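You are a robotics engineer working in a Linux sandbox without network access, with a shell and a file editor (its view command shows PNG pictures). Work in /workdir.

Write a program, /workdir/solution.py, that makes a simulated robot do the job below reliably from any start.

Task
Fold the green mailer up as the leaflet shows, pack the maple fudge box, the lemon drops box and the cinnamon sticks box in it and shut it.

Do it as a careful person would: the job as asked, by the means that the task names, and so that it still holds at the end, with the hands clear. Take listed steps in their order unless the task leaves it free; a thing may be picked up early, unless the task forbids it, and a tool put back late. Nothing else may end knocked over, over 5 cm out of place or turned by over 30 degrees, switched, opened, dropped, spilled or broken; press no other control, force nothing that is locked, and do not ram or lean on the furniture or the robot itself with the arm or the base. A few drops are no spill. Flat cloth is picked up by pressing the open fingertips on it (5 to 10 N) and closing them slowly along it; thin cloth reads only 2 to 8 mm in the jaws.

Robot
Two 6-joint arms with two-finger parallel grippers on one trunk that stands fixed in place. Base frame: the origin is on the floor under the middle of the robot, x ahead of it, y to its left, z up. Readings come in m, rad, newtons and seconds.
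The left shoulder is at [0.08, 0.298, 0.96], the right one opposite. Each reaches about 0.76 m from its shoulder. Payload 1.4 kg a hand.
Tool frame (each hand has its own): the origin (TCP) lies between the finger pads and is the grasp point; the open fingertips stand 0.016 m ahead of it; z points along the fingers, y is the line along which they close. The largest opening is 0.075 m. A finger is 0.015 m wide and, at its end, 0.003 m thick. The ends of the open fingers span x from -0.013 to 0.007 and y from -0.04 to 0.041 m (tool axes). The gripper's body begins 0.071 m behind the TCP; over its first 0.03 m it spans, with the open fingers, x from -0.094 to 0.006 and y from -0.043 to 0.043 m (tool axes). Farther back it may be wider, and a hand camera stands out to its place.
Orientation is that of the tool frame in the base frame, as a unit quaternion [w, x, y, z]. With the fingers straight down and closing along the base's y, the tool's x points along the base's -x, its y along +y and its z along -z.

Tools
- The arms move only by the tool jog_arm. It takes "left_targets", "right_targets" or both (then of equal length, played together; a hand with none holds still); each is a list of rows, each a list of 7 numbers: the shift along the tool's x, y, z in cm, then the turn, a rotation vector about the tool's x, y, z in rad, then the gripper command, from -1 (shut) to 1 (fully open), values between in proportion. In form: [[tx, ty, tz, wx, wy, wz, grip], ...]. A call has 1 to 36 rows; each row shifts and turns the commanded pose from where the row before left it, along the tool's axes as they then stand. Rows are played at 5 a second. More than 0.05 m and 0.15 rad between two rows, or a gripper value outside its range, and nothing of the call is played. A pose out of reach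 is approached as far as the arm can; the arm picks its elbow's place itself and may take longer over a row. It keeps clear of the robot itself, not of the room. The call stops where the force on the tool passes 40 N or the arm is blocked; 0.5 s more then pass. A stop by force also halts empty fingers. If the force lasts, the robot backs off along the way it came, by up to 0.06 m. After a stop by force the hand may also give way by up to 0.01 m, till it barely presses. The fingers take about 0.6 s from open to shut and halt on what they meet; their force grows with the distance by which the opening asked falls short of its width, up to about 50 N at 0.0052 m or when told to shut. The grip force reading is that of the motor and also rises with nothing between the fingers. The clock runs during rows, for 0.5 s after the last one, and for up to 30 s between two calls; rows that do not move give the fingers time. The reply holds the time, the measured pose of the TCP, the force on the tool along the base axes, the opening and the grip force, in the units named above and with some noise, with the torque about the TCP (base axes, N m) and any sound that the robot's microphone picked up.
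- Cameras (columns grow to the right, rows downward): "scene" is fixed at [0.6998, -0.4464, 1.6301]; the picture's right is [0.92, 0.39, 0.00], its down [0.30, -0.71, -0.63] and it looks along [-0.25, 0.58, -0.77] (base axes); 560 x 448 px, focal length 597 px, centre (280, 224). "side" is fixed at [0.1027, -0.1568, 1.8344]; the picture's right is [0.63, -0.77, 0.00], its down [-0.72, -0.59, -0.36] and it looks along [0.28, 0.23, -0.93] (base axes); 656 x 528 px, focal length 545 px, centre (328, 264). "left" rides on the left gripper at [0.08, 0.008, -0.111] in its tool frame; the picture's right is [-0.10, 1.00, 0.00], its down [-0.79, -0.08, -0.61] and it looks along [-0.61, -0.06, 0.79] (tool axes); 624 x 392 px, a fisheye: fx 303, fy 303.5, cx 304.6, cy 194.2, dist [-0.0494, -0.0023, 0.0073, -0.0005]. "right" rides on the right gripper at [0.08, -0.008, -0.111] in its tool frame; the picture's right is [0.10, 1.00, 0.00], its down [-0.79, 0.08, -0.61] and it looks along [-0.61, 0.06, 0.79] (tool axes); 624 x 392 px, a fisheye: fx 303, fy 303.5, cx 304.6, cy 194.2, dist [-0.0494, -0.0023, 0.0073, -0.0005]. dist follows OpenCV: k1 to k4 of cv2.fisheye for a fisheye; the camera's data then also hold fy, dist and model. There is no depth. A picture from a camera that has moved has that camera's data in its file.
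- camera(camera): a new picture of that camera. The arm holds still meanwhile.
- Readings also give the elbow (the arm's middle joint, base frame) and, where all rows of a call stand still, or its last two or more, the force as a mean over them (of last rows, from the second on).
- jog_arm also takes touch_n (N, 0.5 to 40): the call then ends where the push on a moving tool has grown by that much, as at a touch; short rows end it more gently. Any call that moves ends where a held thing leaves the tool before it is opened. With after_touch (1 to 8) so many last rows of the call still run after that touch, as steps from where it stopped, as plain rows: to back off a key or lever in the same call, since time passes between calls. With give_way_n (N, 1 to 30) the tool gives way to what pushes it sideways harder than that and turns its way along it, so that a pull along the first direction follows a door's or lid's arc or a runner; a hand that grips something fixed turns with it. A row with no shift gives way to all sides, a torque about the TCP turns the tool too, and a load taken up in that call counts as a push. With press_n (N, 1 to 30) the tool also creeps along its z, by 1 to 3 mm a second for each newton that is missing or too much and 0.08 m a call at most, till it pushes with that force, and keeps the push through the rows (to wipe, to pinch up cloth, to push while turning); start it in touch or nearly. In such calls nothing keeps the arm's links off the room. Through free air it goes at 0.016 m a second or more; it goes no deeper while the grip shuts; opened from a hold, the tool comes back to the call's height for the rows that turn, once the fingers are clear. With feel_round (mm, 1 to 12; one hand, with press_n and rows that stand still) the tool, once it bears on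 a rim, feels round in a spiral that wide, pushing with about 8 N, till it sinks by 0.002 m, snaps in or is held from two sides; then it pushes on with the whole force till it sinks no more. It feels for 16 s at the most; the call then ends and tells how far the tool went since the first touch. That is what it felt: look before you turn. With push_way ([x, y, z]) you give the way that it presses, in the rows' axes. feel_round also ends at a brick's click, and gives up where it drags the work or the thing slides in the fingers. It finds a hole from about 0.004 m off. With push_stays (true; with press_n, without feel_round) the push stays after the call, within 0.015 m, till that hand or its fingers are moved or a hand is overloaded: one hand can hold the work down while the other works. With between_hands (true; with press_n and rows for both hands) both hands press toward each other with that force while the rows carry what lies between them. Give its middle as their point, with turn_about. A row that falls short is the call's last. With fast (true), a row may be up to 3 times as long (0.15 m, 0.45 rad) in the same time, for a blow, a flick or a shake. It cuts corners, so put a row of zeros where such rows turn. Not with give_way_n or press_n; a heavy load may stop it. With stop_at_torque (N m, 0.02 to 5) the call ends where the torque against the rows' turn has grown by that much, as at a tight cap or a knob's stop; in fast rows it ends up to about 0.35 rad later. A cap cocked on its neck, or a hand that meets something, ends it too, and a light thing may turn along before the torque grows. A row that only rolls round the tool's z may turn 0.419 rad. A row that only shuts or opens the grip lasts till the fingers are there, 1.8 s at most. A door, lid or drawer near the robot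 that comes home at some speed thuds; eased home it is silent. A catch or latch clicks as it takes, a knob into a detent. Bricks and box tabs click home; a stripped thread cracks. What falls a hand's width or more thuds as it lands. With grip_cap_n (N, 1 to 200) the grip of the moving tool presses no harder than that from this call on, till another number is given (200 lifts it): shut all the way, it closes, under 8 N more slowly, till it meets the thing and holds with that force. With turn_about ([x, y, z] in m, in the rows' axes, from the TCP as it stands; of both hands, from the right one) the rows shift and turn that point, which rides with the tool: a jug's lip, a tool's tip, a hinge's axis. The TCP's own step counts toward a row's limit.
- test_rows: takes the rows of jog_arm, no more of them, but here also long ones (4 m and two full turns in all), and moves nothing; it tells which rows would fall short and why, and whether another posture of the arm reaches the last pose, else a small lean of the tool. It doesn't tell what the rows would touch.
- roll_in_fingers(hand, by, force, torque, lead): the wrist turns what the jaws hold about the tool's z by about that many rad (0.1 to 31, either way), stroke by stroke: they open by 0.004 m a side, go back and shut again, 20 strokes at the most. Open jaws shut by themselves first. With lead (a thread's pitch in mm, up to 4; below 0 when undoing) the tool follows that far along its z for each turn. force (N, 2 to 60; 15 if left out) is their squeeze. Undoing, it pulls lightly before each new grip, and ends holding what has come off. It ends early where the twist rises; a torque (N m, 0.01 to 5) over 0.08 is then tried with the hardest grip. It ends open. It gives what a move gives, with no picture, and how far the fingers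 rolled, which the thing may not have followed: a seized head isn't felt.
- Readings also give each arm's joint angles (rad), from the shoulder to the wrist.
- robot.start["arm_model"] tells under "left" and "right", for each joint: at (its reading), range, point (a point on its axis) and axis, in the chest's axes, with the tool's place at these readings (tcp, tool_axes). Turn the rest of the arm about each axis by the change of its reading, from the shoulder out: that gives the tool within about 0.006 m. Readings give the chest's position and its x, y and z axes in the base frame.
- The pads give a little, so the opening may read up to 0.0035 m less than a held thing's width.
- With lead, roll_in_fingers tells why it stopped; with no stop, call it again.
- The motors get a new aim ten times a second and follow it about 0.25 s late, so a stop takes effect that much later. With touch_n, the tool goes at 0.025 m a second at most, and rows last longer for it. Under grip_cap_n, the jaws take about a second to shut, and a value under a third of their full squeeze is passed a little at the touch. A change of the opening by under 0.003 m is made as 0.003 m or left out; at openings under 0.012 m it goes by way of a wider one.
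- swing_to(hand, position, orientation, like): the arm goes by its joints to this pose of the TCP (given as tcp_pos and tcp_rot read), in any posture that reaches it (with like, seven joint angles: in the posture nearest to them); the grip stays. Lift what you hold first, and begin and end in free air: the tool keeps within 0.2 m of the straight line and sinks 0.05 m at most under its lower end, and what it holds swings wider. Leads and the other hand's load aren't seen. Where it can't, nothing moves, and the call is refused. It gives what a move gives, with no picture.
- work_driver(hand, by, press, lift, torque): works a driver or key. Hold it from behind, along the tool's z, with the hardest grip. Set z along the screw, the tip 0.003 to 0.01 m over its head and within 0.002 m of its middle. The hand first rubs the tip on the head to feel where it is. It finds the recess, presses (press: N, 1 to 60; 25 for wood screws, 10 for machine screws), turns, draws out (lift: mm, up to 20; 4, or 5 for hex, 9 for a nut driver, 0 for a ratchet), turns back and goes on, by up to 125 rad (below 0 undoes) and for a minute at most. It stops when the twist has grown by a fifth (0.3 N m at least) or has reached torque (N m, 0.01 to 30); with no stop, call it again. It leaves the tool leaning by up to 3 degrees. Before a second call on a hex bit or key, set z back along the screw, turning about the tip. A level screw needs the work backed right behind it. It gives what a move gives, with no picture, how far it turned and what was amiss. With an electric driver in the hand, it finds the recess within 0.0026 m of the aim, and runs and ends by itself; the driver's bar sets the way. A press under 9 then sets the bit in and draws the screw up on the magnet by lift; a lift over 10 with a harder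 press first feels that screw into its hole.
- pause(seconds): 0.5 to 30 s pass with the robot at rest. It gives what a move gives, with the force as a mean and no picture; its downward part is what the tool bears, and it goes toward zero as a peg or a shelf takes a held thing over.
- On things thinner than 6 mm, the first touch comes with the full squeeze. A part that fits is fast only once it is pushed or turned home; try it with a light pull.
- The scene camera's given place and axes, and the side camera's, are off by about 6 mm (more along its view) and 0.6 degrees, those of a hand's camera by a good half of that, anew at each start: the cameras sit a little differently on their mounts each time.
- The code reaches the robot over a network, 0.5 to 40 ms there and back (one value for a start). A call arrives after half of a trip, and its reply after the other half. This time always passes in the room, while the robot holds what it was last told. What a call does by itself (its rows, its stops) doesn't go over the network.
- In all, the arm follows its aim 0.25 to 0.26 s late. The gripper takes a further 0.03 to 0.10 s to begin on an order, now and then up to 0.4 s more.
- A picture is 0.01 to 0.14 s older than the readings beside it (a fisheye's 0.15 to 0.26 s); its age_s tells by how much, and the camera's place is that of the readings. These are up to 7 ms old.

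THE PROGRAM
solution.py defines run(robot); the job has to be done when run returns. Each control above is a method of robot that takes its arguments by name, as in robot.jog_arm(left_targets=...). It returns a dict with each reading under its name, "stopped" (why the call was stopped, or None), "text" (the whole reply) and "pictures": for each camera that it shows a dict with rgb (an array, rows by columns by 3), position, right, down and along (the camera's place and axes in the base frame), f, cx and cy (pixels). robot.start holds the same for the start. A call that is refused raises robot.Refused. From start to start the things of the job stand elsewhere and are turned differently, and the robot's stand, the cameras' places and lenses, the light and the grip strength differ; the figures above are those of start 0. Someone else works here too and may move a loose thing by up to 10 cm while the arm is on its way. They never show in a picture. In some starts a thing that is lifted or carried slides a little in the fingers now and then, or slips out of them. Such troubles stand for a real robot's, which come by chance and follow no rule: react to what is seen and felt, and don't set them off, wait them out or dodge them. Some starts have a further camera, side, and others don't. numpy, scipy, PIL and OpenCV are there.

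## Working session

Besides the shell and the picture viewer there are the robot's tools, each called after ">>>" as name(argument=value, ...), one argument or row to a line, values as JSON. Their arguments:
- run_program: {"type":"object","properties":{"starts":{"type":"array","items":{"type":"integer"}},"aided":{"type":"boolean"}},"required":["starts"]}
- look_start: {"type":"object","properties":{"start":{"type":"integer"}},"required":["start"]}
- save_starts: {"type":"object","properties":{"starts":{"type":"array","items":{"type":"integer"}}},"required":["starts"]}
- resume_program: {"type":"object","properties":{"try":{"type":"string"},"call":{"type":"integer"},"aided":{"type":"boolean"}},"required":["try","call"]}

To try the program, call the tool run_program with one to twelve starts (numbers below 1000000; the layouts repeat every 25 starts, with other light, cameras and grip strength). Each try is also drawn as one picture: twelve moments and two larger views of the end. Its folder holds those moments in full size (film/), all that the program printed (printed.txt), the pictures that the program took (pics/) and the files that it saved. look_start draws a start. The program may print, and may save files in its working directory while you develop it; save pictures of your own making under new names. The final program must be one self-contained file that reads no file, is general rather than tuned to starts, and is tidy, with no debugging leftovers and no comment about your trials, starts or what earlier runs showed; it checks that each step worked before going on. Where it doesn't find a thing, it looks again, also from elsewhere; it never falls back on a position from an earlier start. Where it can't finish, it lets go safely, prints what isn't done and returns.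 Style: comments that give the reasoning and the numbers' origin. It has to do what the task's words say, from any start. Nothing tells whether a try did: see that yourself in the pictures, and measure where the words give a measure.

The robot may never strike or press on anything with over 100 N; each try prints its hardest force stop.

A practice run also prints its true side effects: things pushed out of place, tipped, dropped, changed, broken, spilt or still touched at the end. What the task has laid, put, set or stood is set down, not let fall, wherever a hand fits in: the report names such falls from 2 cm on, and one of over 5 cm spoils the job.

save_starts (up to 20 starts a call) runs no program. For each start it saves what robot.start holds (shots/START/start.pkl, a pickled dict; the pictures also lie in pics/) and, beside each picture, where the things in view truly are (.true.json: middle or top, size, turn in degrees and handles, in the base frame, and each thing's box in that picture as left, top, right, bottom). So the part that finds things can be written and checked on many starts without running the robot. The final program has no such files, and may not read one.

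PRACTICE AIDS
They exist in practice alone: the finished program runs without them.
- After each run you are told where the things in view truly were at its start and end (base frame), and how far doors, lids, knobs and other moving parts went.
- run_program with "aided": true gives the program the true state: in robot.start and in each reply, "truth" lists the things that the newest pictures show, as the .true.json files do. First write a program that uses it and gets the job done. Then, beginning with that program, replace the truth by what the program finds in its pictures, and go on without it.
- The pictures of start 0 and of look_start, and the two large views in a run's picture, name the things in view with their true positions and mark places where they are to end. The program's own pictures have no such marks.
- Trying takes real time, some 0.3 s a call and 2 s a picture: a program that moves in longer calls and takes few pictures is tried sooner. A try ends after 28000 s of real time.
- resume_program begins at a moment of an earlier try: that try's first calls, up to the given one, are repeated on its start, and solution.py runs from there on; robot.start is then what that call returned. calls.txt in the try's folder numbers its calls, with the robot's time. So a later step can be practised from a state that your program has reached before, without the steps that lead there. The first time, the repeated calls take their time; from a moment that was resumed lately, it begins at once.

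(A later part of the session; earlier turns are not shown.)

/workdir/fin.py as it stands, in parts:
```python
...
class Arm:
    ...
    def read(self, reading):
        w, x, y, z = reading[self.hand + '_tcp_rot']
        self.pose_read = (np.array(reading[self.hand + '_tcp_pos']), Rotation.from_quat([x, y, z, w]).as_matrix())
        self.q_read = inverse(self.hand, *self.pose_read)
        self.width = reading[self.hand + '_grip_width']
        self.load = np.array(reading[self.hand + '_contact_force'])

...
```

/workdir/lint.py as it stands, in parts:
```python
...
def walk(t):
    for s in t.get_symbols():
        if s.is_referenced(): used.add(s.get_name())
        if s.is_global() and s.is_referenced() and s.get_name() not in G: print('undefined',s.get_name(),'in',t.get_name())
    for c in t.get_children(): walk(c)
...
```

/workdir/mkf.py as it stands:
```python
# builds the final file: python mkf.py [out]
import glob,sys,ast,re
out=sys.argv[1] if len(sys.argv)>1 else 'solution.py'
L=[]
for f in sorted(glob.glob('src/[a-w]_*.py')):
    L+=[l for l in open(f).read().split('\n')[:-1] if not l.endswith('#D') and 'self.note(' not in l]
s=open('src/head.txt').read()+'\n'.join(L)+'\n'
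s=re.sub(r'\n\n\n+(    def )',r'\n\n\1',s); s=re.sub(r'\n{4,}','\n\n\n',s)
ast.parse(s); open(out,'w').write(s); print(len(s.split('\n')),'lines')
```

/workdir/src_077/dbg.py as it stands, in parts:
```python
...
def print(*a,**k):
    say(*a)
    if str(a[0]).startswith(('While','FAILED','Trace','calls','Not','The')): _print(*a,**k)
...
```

```bash
cd /workdir && cat src/h_jobs.py; grep -n "#" src/f_see.py | cut -c1-220 | head -80; grep -n '"""' src/f_see.py | cut -c1-220
```

```text
# ------------------------------------------------------- the folding strokes
# A crease keeps two thirds of what it was bent beyond 16 degrees, once it has been held
# there for a few seconds. So a wall that is to stand upright is folded nearly flat.
def kept(peak):
    return 0.665 * (peak - 16)


SHUT_TIP = TIP * Z
PINCH_ROLL, OVER_ROLL = 50, 46    # as far as the hand can roll before it meets the table, open and shut
PINCH_PRESS = 18    # N; the fingertip on the crease must not slide while the other one pulls with 9 N


def from_upright(options):
    return np.arccos(np.clip(-options[:, 2, 2], -1, 1)) / DEG


def finger_tips(options, way):
    """Tool points on the tip of that finger which lies in a given direction."""
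    return np.sign(options[:, :, 1] @ way)[:, None] * Y + TIP * Z


def lowest_corner(options):
    return 0.005 * np.clip(-20 * options[:, 2, :1], -1, 1) * X


def pinch_jobs(m, name, spots, touch, over=False):
    """One fingertip stands on a crease, the other takes the panel's edge; the hand then rolls about the crease."""
    way, hinge = PANELS[name].way, PANELS[name].axis
    options = turn(-hinge * 2.3 * DEG) @ family(way, (-8, 0, 8), [0])    # the outer tip is lower by the card's thickness
    tips = finger_tips(options, -way) + lowest_corner(options)
    jobs = []
    for x, y in spots:
        anchor = m.at(x, y, 3)
        steps = [Step(anchor, 0.068, m.bent({name: a}), touch, swing=turn(hinge * a * DEG), force=-force * Z)
                 for a, force in ((0, PINCH_PRESS), (PINCH_ROLL / 2, 11), (PINCH_ROLL, 10))]
        if over:    # the panel ends between the shut jaws, and is folded on from there
            steps += [Step(anchor - 0.002 * way, CARD, m.bent({name: 90 + OVER_ROLL}), touch, swing=turn(hinge * OVER_ROLL * DEG), force=-8 * Z),
                      Step(anchor - 0.006 * way, 0.04, m.bent({name: 80}), touch, back=0.085)]
        else:
            steps += [Step(anchor + 0.03 * Z - 0.02 * way, FULL_OPEN, m.bent({name: kept(PINCH_ROLL)}), swing=steps[-1].swing)]
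        jobs.append(Job([Step(anchor + 0.025 * Z, FULL_OPEN, m), *steps], options, tips, 0.0003 * np.abs(options[:, :, 2] @ hinge) / DEG))
    return jobs


LEVEL_TIPS = np.concatenate([family(turn(a * DEG * Z) @ X, range(-40, 41, 10), [0]) for a in range(0, 180, 15)])


def press_jobs(m, spots, hover=50):
    """Both fingertips press a flat part of the card on the table."""
    flat = [name for name in PANELS if m.face(name)[2] > 0.99 and m.on(name, *1000 * PANELS[name].middle)[2] < TABLE + 0.008]
    return [Job([Step(m.at(x, y, hover), 0.07, m), Step(m.at(x, y, 3), 0.07, m, (*flat, 'table'), force=-18 * Z)],
                LEVEL_TIPS, SHUT_TIP + lowest_corner(LEVEL_TIPS), 0.00005 * from_upright(LEVEL_TIPS)) for x, y in spots]


def hold_jobs(m, s):
    """The far end of a side strip is out of the other hand's way. On a tipped blank, it stands high."""
    return press_jobs(m.bent({'inner L': 0, 'inner R': 0, 'top L': 0, 'top R': 0}), [(s * 200, 0), (s * 190, 15)], 80)


def pushing(m, name, x, y, opening=0.0, touch=(), **more):
    """The fingertip on a panel's outer face, but never in the table."""
    point = np.maximum(m.on(name, x, y, -1.5), [-9, -9, TABLE + 0.006])
    return Step(point, opening, m, (name, 'table', *touch), (PANELS[name], *m.frames[name]), **more)


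def gripping(m, name, x, y, opening=CARD, **more):
    """The jaws on both faces of a panel; the options are given as on the flat blank."""
    return Step(m.on(name, x, y), opening, m, (name,), swing=m.frames[name][0], shut=opening == CARD, **more)


def back_jobs(m, peak):
    """The lid covers the back wall from behind, so a wing serves as the handle that swings both over."""
    jobs, now = [], m.angle('back')
    for (side, s), (first, last) in itertools.product(SIDES.items(), ((20, -12), (35, -20))):
        wing = 'wing ' + side

        def at(a, bend, opening=CARD, **more):
            return gripping(m.bent({'back': a, 'lid': np.interp(a, [now, 60], [m.angle('lid'), -20]), wing: bend}), wing, s * 130, 193, opening, **more)
        start, end = at(now, first, 0.07).but(mailer=m), gripping(m.bent({'back': kept(peak)}), wing, s * 130, 193, 0.07)
        arc = [at(a, np.interp(a, [50, 120], [first, last])) for a in np.linspace(now, peak, 9)]
        steps = [start.but(back=0.05, touch=()), start, *arc, at((peak + kept(peak)) / 2, last / 2), end.but(opening=CARD, shut=True), end, end.but(back=0.05)]
        options = np.array([tool_axes(turn(s * a * DEG * Z) @ (-s * X), way * Z) for a in range(-10, 51, 10) for way in (1, -1)])
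        jobs.append(Job(steps, options, 0 * Z, 0.0001 * (first - 20)))
    return jobs


def lid_jobs(m, peak, slope=92):
    """From above, the grip on a wing can bear down hard enough to fold the back wall nearly flat."""
    jobs, now, rest = [], m.angle('back'), kept(peak)
    for side, s in SIDES.items():
        wing = 'wing ' + side

        def at(a, opening=CARD, force=0):
            return gripping(m.bent({'back': a, 'lid': slope - a, wing: 0}), wing, s * 104, 210, opening, force=-force * unit([s * 0.15, 0, 1]))
        start = at(now, 0.07).but(point=m.on(wing, s * 104, 210), mailer=m)
        arc = [at(a, force=np.interp(a, [95, peak], [0, 12])) for a in np.linspace(now, peak, 8)]
        after = m.bent({'back': rest, 'lid': -kept(peak - slope)})
        end = at(rest, 0.07).but(point=at(rest).point + 0.012 * Y, mailer=after)
        steps = [start.but(back=0.04, touch=()), start, start.but(opening=CARD, shut=True), *arc, at((peak + rest) / 2, force=6), at(rest), end,
                 end.but(point=end.point + s * 0.03 * X, back=0.03, touch=())]
        options = np.array([tool_axes(turn(s * a * DEG * Z) @ (-s * X), way * Z) for a in range(55, 81, 5) for way in (1, -1)])
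        jobs.append(Job(steps, options, 0 * Z, 0.01 * np.abs(options[:, 0, 2])))
    return jobs


def hand_axes(along, camera, s=1):
    """An orientation given for the mailer's right side by the way of the fingers and of the camera; s = -1 mirrors it."""
    along, camera = np.array([along, camera]) * [s, 1, 1]
    return tool_axes(along, np.cross(along, camera))


LEANS = np.array([turn(np.array(v) * 9 * DEG) for v in itertools.product((0, -1, 1), repeat=3)])


def push_job(m, name, peak, keys, spare=16, openings=0.0, touch=()):
    """A fingertip pushes a panel over from its outer face and lets it come back.

    Keys give, for some angles of the panel, the spot on it and the hand's orientation."""
    now, rest = m.angle(name), kept(peak)
    angles, xs, ys, axes = zip(*keys)
    orientation = Slerp(angles, Rotation.from_matrix(axes))

    def at(a):
        x, y, opening = (np.interp(a, angles, np.broadcast_to(values, len(keys))) for values in (xs, ys, openings))
        return pushing(m.bent({name: a}), name, x, y, opening, touch, swing=orientation(np.clip(a, angles[0], angles[-1])).as_matrix())
    start, end = at(now - spare).but(mailer=m, touch=touch), at(rest - spare).but(mailer=m.bent({name: rest}), touch=touch)
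    arc = [at(a) for a in np.linspace(now, peak, 2 + int((peak - now) / 20))]
    steps = [start.but(back=0.045), start, *arc, at((peak + rest) / 2), at(rest), end, end.but(back=0.045)]
    tip = SHUT_TIP - np.sign(axes[0][:, 1] @ m.face(name)) * Y
    lowest = np.min([finger_points(*step.pose(LEANS, tip), step.opening)[..., 2].min(-1) for step in arc], 0)
    scraping = 2 * np.maximum(TABLE + 0.009 - lowest, 0)    # a finger that slides on the table jams
    return Job(steps, LEANS, tip, 0.008 * Rotation.from_matrix(LEANS).magnitude() + scraping, tip_first=arc[-1:])


def front_jobs(m, peak):
    return [push_job(m, 'front', peak, [(a, s * 68, -112, hand_axes([-0.12, 0.1, -0.98], X, s)) for a in (0, 180)]) for s in SIDES.values()]


def ear_jobs(m, name, peak):
    """At first an ear is pushed low down: a higher push tips its wall in, and the ear then jams on the flat strip."""
    s, touch = SIDES[name[-1]], ('floor', 'table', 'outer ' + name[-1])
    m = m.bent({name: min(m.angle(name), -38)})    # as its wall's fold left it; a second push comes the same way
    if name.startswith('front'):
        keys = [(-50, 85, [-0.3, 0, -0.95]), (-10, 67, [-0.45, 0.3, -0.84]), (60, 67, [-0.55, 0.3, -0.78]), (110, 88, [-0.62, 0.1, -0.78]),
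                (150, 88, [-0.65, -0.13, -0.75])]
        return [push_job(m, name, peak, [(a, s * 129, -y, hand_axes(along, s * X, s)) for a, y, along in keys], 20, 0.0, touch)]
    # the wing hangs over a back ear: one finger of the open hand reaches in under it
    keys = [(-50, 85, [-0.54, -0.11, -0.83], [-0.72, -0.42, 0.53]), (-10, 67, [-0.38, -0.15, -0.91], [-0.88, -0.22, 0.4]),
            (60, 67, [-0.38, -0.1, -0.92], [-0.88, -0.22, 0.4]), (110, 88, [-0.32, 0.3, -0.9], [-0.8, -0.58, 0.1]),
            (150, 88, [-0.26, 0.59, -0.77], [-0.65, -0.69, -0.31])]
    return [push_job(m, name, peak, [(a, s * 129, y, hand_axes(along, camera, s)) for a, y, along, camera in keys], 20, (0.05, 0.05, 0.05, 0.038, 0.026), touch)]


def nudge_jobs(m, wall):
    """Brings a wall back against the stop that its ears make, from wherever friction has left it."""
    if wall == 'front':
        name, spot, axes = wall, (-60, -112), hand_axes([0.05, 0.1, -1], X)
        states = [{wall: a} for a in (m.angle(wall) - 14, 88, 99)]
    else:
        name, spot, axes = 'wing L', (-130, 185), hand_axes([0.3, 0.1, -0.95], [0.6, -0.8, 0.1])
        states = [{wall: a, 'lid': m.angle('lid') + b} for a, b in ((m.angle(wall) - 8, -5), (88, 4), (91, 22))]
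    start, *arc = (pushing(m.bent(state), name, *spot, swing=axes) for state in states)
    start = start.but(mailer=m, touch=())
    return [Job([start.but(back=0.04), start, *arc, start, start.but(back=0.04)], LEANS, SHUT_TIP, 0.008 * Rotation.from_matrix(LEANS).magnitude())]


# A strip's way up and over: the outer wall's angle, that of top and inner wall together, the spot on
# the inner wall that the one finger pushes (mm), the opening and the hand's lean. The top's crease only
# gives before the inner wall's if the push comes close to both. A fingertip does not slide that way
# under load, so the strip is raised once, let back to where it stays, and taken anew lower down.
# At the end the hand leans inward: leaning outward, its pad would bear on the wall's top, with no lever.
STRIP_WAY = ((12, 40, 220, 0, 42), (28, 44, 215, 0, 38), (58, 44, 213, 0, 34), (88, 42, 212, 0, 30),
             (66, 32, 212, 0, 34), (44, 22, 210, 0, 42), (44, 22, 188, 0, 42), (62, 34, 188, 0.03, 32), (80, 38, 188, 0.06, 16),
             (91, 48, 188, FULL_OPEN, 5), (91, 75, 192, FULL_OPEN, 0), (91, 100, 201, FULL_OPEN, 0), (90, 125, 210, FULL_OPEN, 0),
             (89, 140, 215, 0.06, 0), (89, 158, 212, 0.048, -2), (90, 176, 208, 0.036, -3), (90, 180, 205, WALL, -3))


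def strip_jobs(m, side):
    """One finger raises a side strip and tips its inner wall over; the other then comes down outside the outer wall."""
    s, (outer, top, inner) = SIDES[side], (f'{part} {side}' for part in ('outer', 'top', 'inner'))
    ears = {f'{wall} ear {side}': 90 for wall in ('front', 'back')}
    now, touch, jobs = m.angle(inner) + m.angle(top), (outer, top, inner, *ears), []
    options, low = family(X, range(-30, 31, 10), [0]), np.clip(70 * np.sin(now * DEG) - 2, 5, 7)
    for y in (-15, 0, 15):
        arc = [pushing(m.bent({**ears, outer: a, top: b / 2, inner: b / 2}), inner, s * r, y, opening, touch, swing=turn(s * Y * lean * DEG))
               for a, b, r, opening, lean in STRIP_WAY]
        if now < 60:    # the fingertip goes in under the inner wall's edge, clear of the table, on which it would jam
            way = [Step(m.at(s * x, y, z), 0, m.bent({inner: b, top: 0}), ('table', inner), None, arc[0].swing)
                   for x, z, b in ((256, low, now), (234, low, max(now, 25)), (224, 17, 40), (214, 32, 55))] + arc
            first = [way[0].but(point=way[0].point + 0.04 * Z, mailer=m, touch=()), way[0].but(point=m.at(s * 256, y, -2), force=-3 * Z)]
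        else:    # a strip that has come undone is still curled: the outer finger raises it by its outer wall
            way = []
            for a, opening, lean in [(a, FULL_OPEN, 45) for a in np.linspace(max(m.angle(outer) - 15, 8), 91, 5)] + [(91, 0.062, 20), (91, 0.052, 0)]:
                bent, swing = m.bent({**ears, outer: a, inner: m.angle(inner) + 20 * (lean < 20)}), turn(s * Y * lean * DEG)
                way.append(Step(bent.on(outer, s * 152, y, -1.5) - s * opening * swing @ X, opening, bent, ('table', *touch), None, swing))
            way += arc[-4:]
            first = [way[0].but(back=0.06, mailer=m, touch=()), way[0]]
        steps = [*first, *way, Step(arc[-1].point + [-s * 0.01, 0, 0.065], 0.03, arc[-1].mailer)]
        jobs.append(Job(steps, options, finger_tips(options, -s * X), 0.00005 * from_upright(options)))
    return jobs


def wall_jobs(m, side):
    """The jaws take a finished side wall from above: the mailer's best handle."""
    strip = [f'{part} {side}' for part in ('outer', 'top', 'inner', 'front ear', 'back ear')]
    options = family(X, range(-40, 41, 10), [0])
    jobs = []
    for y in (0, -25, -40):
        down = Step(m.at(SIDES[side] * 90, y, 50), WALL, m, strip, force=-6 * Z, shut=True)
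        around = down.but(opening=0.035, force=0 * Z, shut=False)
        jobs.append(Job([around.but(point=down.point + 0.06 * Z, touch=()), around, down], options, 0 * Z, 0.00005 * from_upright(options)))
    return jobs
3:# ------------------------------------------------------------------ seeing
4:# One Kalman filter holds the mailer's state, each arm's joint errors (a lasting part,
5:# and a passing part that changes with the posture) and each camera's seat on its mount.
13:# The fingers' outline as their own camera sees it (mm; y from the pad's face).
25:        self.green = (g - r) / (self.light + 15)    # card about 0.4, grey 0, wood below 0
26:        self.tint = (r - g + 1j * (g - b)) / (np.maximum(r, g) + 8)    # the colour without its brightness
74:        depth = np.where(rays @ self.axes[:, 2] > 0.5, 9.0, 0)    # a fisheye's picture ends at 60 degrees
155:    beyond = rows[:, 2:5] + 0.0003 * rows[:, 8:11]    # a crease is where the flat blank goes on
180:        thick *= np.sign(dot(view.eye - middle, thick))[:, None]    # to the face that shows
191:        points = middle + thick * np.where(line, 0, np.where(crease, -np.sign(width), 1))[:, None]    # where the green ends
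209:        k = ~found & (self.kind > 0)    # a box or a deep shadow may hide the card behind an edge
233:    before = np.maximum(before, deeper)    # glare bleeds over the edge
274:        for name in CAMERAS:    # the task's figures for the mounts; for the joints, its 2 to 6 degrees
316:        self.pressed = {name: min(self.mailer.angle(name), 10)} if abs(point[0]) > 0.17 else {}    # what such a crease springs back to
367:                pixel = view.data['f'] / e.far / 1000    # pixels to a millimetre
387:        # the dark fingers mirror some green, so here the plain excess of green tells card from finger
18:    """A picture, and the camera's pose as the filter corrects it."""
34:        """From 1 for a colour down to -1 for any that is so far from it."""
71:        """For every fourth row and column, how far the view is free of the robot."""
97:        """Which points are in the picture and not behind the robot."""
105:        """An image's values at points in the room, and zero where they cannot be seen."""
110:        """A mask of the mailer, a little too large."""
117:        """How far each pixel's ray goes until it meets the card; infinite if it never does."""
130:        """How points seem to move, for each entry of the filter that moves this camera."""
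138:        """Pixels along each normal for a metre along each base axis."""
168:    """The mailer's edges that a view should show, each with its line of search.
172:    """
204:        """Each edge's offset along its normal, and whether it was found."""
216:    """Searches along each normal for a peak of a response, the nearer the better."""
252:    """The outcome of a fit. Nine in ten of the outline's samples are found when it is right, and fewer of those against other card."""
261:        """The votes of the edges that hang on a crease."""
295:        """The mailer may have slid by so many metres and turned by so many degrees."""
304:        """With its back wall only a little up, the free blank tips over until its heavier lid lies on the table."""
314:        """Fingertips press on the blank, and on the inner wall that may lie there."""
325:        """Work on some creases may have shifted the mailer, and moved the others within their friction."""
348:        """One robust Gauss-Newton step. Samples along one edge share their errors, so they count as three."""
360:        """Fits the model's edges to the pictures."""
385:        """Finds a hand camera's seat from its own open fingertips, seen against the card."""
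```

```bash
cd /workdir && cat > chk.py <<'E'
import ast,sys
s=open(sys.argv[1]).read(); T=ast.parse(s); L=s.split('\n')
nod=[]
for f in ast.walk(T):
    if isinstance(f,(ast.FunctionDef,ast.ClassDef)):
        if not ast.get_docstring(f) and f.end_lineno-f.lineno>7 and f.name!='__init__': nod.append(f'{f.name}({f.end_lineno-f.lineno})')
    if isinstance(f,ast.FunctionDef):
        st={n.id for n in ast.walk(f) if isinstance(n,ast.Name) and isinstance(n.ctx,ast.Store)}|{h.name for h in ast.walk(f) if isinstance(h,ast.ExceptHandler) and h.name}|{a.arg for a in f.args.args}
        ld={n.id for n in ast.walk(f) if isinstance(n,ast.Name) and isinstance(n.ctx,ast.Load)}
        if st-ld-{'_','self'}: print('unused',f.name,st-ld-{'_','self'})
print('no doc:',*nod); print('long lines',sum(len(l)>160 for l in L),max(map(len,L)))
print([l.strip() for l in L if 'print(' in l])
E
python mkf.py fin.py; python chk.py fin.py; sed -n 3,16p src/f_see.py; sed -n 250,414p src/f_see.py
```

```text
2909 lines
unused plan_freeing {'low'}
unused recover {'trouble'}
no doc: Body(72) cut_blank(18) Panel(14) rim_samples(13) Tracker(145) Box(8) Packer(149) run(12) call(9) gap(9) pose(14) project(9) rays(8) follow_arms(9) travel(14) by_table(15) look_round(8) release(8) shut(13) draw_box(10) lift_box(23) set_box(15) pack(20) go(10)
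long lines 3 171
["print(f'While taking the camera round: {trouble}.')", "print(f'While putting the {box.name} box back: {trouble}.')", "print(f'While moving the mailer: {trouble}.')", "print(f'While looking: {trouble}.')", "print(f'While folding the {fold.name}: {trouble}.')", "print(f'While drawing the {box.name} box clear: {trouble}.')", "print(f'While packing the {box.name} box: {trouble}.')", "print(f'While taking the hands away: {trouble}.')", "print('The mailer is folded, packed and shut.')", 'print(f\'Stopped, since {trouble}. Not done: {", ".join(name for name, _ in steps)}.\')']
# ------------------------------------------------------------------ seeing
# One Kalman filter holds the mailer's state, each arm's joint errors (a lasting part,
# and a passing part that changes with the posture) and each camera's seat on its mount.
CAMERAS = ('left', 'right', 'scene', 'side')
MAILER = slice(0, 6 + len(CREASES))
LASTING = {hand: slice(MAILER.stop + 12 * k, MAILER.stop + 12 * k + 6) for k, hand in enumerate(HANDS)}
PASSING = {hand: slice(s.stop, s.stop + 6) for hand, s in LASTING.items()}
MOUNT = {name: slice(MAILER.stop + 24 + 6 * k, MAILER.stop + 30 + 6 * k) for k, name in enumerate(CAMERAS)}
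PASSING_SIZE = np.array([4, 6, 8, 9, 6, 8]) / 1000
LENS = np.array([0.0805, 0.008, -0.111])
# The fingers' outline as their own camera sees it (mm; y from the pad's face).
FINGER_OUTLINE = np.array([[6, 11.0, -19], [6, 7.9, -10], [5.5, 2.5, 16], [5.5, 0, 16], [-5, 0, 16], [-22.3, 0, -4], [-28, 0, -12]]) / 1000



class Fit:
    """The outcome of a fit. Nine in ten of the outline's samples are found when it is right, and fewer of those against other card."""

    def __init__(self, state, spread, panel, kind, found, surprise):
        self.state, self.spread, self.panel, self.found = state, spread, panel, found
        self.votes = np.where(found, 1, np.where(kind == 0, -1.5, -0.6))
        self.score = self.votes.sum() - surprise / 2
        self.matches = found.sum() >= 20 and self.score > 0.25 * len(found)

    def support(self, crease):
        """The votes of the edges that hang on a crease."""
        return self.votes[np.isin(np.array(list(PANELS))[self.panel], SUBTREE[crease])]

    def sure_of(self, crease):
        votes = self.support(crease)
        return votes.sum() > max(10, 0.4 * len(votes)) and self.spread[INDEX[crease], INDEX[crease]] < (2.5 * DEG) ** 2


class Tracker:
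    def __init__(self, arms):
        self.arms = arms
        size = np.zeros(MOUNT['side'].stop)
        size[MAILER] = [0.02, 0.02, 0.0003, 0.001, 0.001, 0.1] + [0.002] * len(CREASES)
        for name in CAMERAS:    # the task's figures for the mounts; for the joints, its 2 to 6 degrees
            size[MOUNT[name]] = np.array([0.006, 0.006, 0.009, 0.0105, 0.0105, 0.0105]) * (0.6 if name in HANDS else 1)
        for hand in HANDS:
            size[LASTING[hand]], size[PASSING[hand]] = [0.02, 0.03, 0.04, 0.04, 0.04, 0.04], PASSING_SIZE
        self.state, self.spread = np.zeros(len(size)), np.diag(size ** 2)
        self.posture = {hand: arms[hand].q_read for hand in HANDS}

    @property
    def mailer(self):
        return Mailer(self.state[MAILER])

    def reset(self, index, value, size):
        self.state[index] = value
        self.spread[index] = self.spread[:, index] = 0
        self.spread[index, index] = size ** 2

    def expect(self, angles, size):
        for name, angle in angles.items():
            self.reset(INDEX[name], angle * DEG, size * DEG)

    def loosen(self, shift, angle):
        """The mailer may have slid by so many metres and turned by so many degrees."""
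        for k, size in ((0, shift), (1, shift), (5, angle * DEG)):
            self.spread[k, k] += size ** 2

    def moved_to(self, place):
        for k, value, size in zip((0, 1, 5), place, (0.008, 0.008, 0.07)):
            self.reset(k, value, size)

    def rest(self, held):
        """With its back wall only a little up, the free blank tips over until its heavier lid lies on the table."""
        back = INDEX['back']
        tipped = not held and 3 < self.mailer.angle('back') < 40
        self.loosen(0.01 * abs(np.hypot(*self.state[3:5]) - tipped * self.state[back]), 0)
        for k, share, size in zip((2, 3, 4), tipped * np.r_[PANELS['back'].crease[1], -self.mailer.axes[:2, 0]], (0.0003, 0.001, 0.001)):
            self.reset(k, share * self.state[back], size * (1 + 6 * tipped))
            self.spread[k] += share * self.spread[back]
            self.spread[:, k] += share * self.spread[:, back]

    def flatten(self, point):
        """Fingertips press on the blank, and on the inner wall that may lie there."""
        name = 'inner ' + 'LR'[int(point[0] > 0)]
        self.pressed = {name: min(self.mailer.angle(name), 10)} if abs(point[0]) > 0.17 else {}    # what such a crease springs back to
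        self.expect(dict.fromkeys(self.pressed, 0), 1)
        self.rest(True)

    def unflatten(self):
        self.expect(self.pressed, 4)
        self.rest(False)

    def stir(self, names):
        """Work on some creases may have shifted the mailer, and moved the others within their friction."""
        self.loosen(0.003, 1)
        near = [PANELS[name].parent for name in names] + [name for name in CREASES if PANELS[name].parent in names]
        for name in CREASES:
            self.spread[INDEX[name], INDEX[name]] += (DEG * (0.5 if name.startswith('top') else 4 if name in near else 1)) ** 2

    def fork(self):
        twin = copy.copy(self)
        twin.state, twin.spread = self.state.copy(), self.spread.copy()
        return twin

    def follow_arms(self):
        for hand, arm in self.arms.items():
            moved = np.abs(arm.q_read - self.posture[hand])
            keep = np.exp(-np.minimum(moved, 0.02) * 10 - moved.sum() / 2)
            s = PASSING[hand]
            self.state[s] *= keep
            self.spread[s] *= keep[:, None]
            self.spread[:, s] *= keep
            self.spread[s, s] += np.diag((1 - keep ** 2) * PASSING_SIZE ** 2)
            self.posture[hand], arm.error = arm.q_read, self.state[LASTING[hand]] + self.state[s]

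    def solve(self, state, slopes, offsets, sigmas, groups, scale):
        """One robust Gauss-Newton step. Samples along one edge share their errors, so they count as three."""
        share = np.minimum(1, 3 / np.bincount(groups)[groups]) / sigmas ** 2
        wanted = offsets + slopes @ (state - self.state)
        prior, left = np.linalg.inv(self.spread), offsets
        for k in range(6):
            weight = share / (1 + (left / np.maximum(scale / 1.5 ** k, sigmas)) ** 2) ** 2
            spread = np.linalg.inv(prior + slopes.T * weight @ slopes)
            change = spread @ (slopes.T @ (weight * wanted))
            left = wanted - slopes @ change
        return self.state + change, spread, left

    def fit(self, views, rounds=7):
        """Fits the model's edges to the pictures."""
        state, spread = self.state, self.spread
        for k in range(rounds):
            parts = []
            for n, view in enumerate(views):
                view.place(state)
                e = Edges(view, Mailer(state[MAILER]))
                pixel = view.data['f'] / e.far / 1000    # pixels to a millimetre
                doubt = np.sqrt(np.maximum(dot(e.slopes @ (spread + self.spread / 4 ** k), e.slopes), 0))
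                reach = np.clip(2.5 * doubt + 2 + pixel, 3, 40)
                sigmas = np.hypot(0.4, 0.45 * pixel) * (1 + 0.4 * e.kind)
                parts.append((e.slopes, *e.find(view, reach), sigmas, e.edge + 200 * n, reach, e.panel, e.kind))
            slopes, offsets, found, sigmas, groups, reach, panel, kind = map(np.concatenate, zip(*parts))
            good = found.copy()
            if found.any():
                state, spread, left = self.solve(state, slopes[found], offsets[found], sigmas[found], groups[found], reach[found])
                good[found] = np.abs(left) < 2.5 * sigmas[found]
        surprise = (state - self.state) @ np.linalg.solve(self.spread, state - self.state)
        return Fit(state, spread, panel, kind, good, surprise)

    def accept(self, state, spread):
        self.state, self.spread = state, (spread + spread.T) / 2
        self.follow_arms()

    def fit_fingers(self, view):
        """Finds a hand camera's seat from its own open fingertips, seen against the card."""
        state, opening = self.state, view.arms[view.name][1]
        # the dark fingers mirror some green, so here the plain excess of green tells card from finger
        card = 0.35 * view.excess / max(10, np.percentile(view.excess[120:240, 180:440], 75))
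        t = np.linspace(0.1, 0.9, 6)[:, None]
        local = np.vstack([a + (b - a) * t for a, b in zip(FINGER_OUTLINE, FINGER_OUTLINE[1:])])
        along = np.repeat(np.diff(FINGER_OUTLINE, axis=0), len(t), 0)
        local, along, inward = (np.vstack([v * [1, s, 1] for s in (1, -1)]) for v in
                                (local + opening / 2 * Y, along, [0, 0.005, -0.02] - local))
        groups, shift = np.arange(len(local)) // len(t), np.zeros((len(local), 2))
        for k, reach in enumerate((4, 4, 3, 3)):
            view.place(state)
            p, R = view.tool[:2]
            points = p + local @ R.T
            pixels, normals = view.normals(points, along @ R.T, inward @ R.T)
            if k == 0:
                tries = np.stack(np.meshgrid(np.arange(-32, 33), np.arange(-26, 27)), -1).reshape(-1, 1, 2)
                fit = np.clip(view.sample(card, pixels + tries - 2 * normals) - view.sample(card, pixels + tries + 2 * normals), -0.3, 0.3)
                shift = np.vstack([np.broadcast_to(tries[half.sum(1).argmax()], (half.shape[1], 2)) for half in np.split(fit, 2, 1)])
            offsets, found = likeliest(view, pixels + shift, normals, np.full(len(local), float(reach)), functools.partial(green_ends, view, 0, green=card))
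            offsets, shift = offsets + dot(shift, normals), 0 * shift
            if min(half.mean() for half in np.split(found, 2)) < 0.5:
                return False
            slopes = np.einsum('nij,nj->ni', view.camera_motion(points), view.slope(points, normals))
            slopes[:, :MOUNT['left'].start] = 0
            state, spread, left = self.solve(state, slopes[found], offsets[found], np.full(found.sum(), 0.9), groups[found], np.full(found.sum(), 60.0 if k == 0 else 4.0))
        if np.median(np.abs(left)) > 1:
            return False
        self.accept(state, spread)
        return True
```

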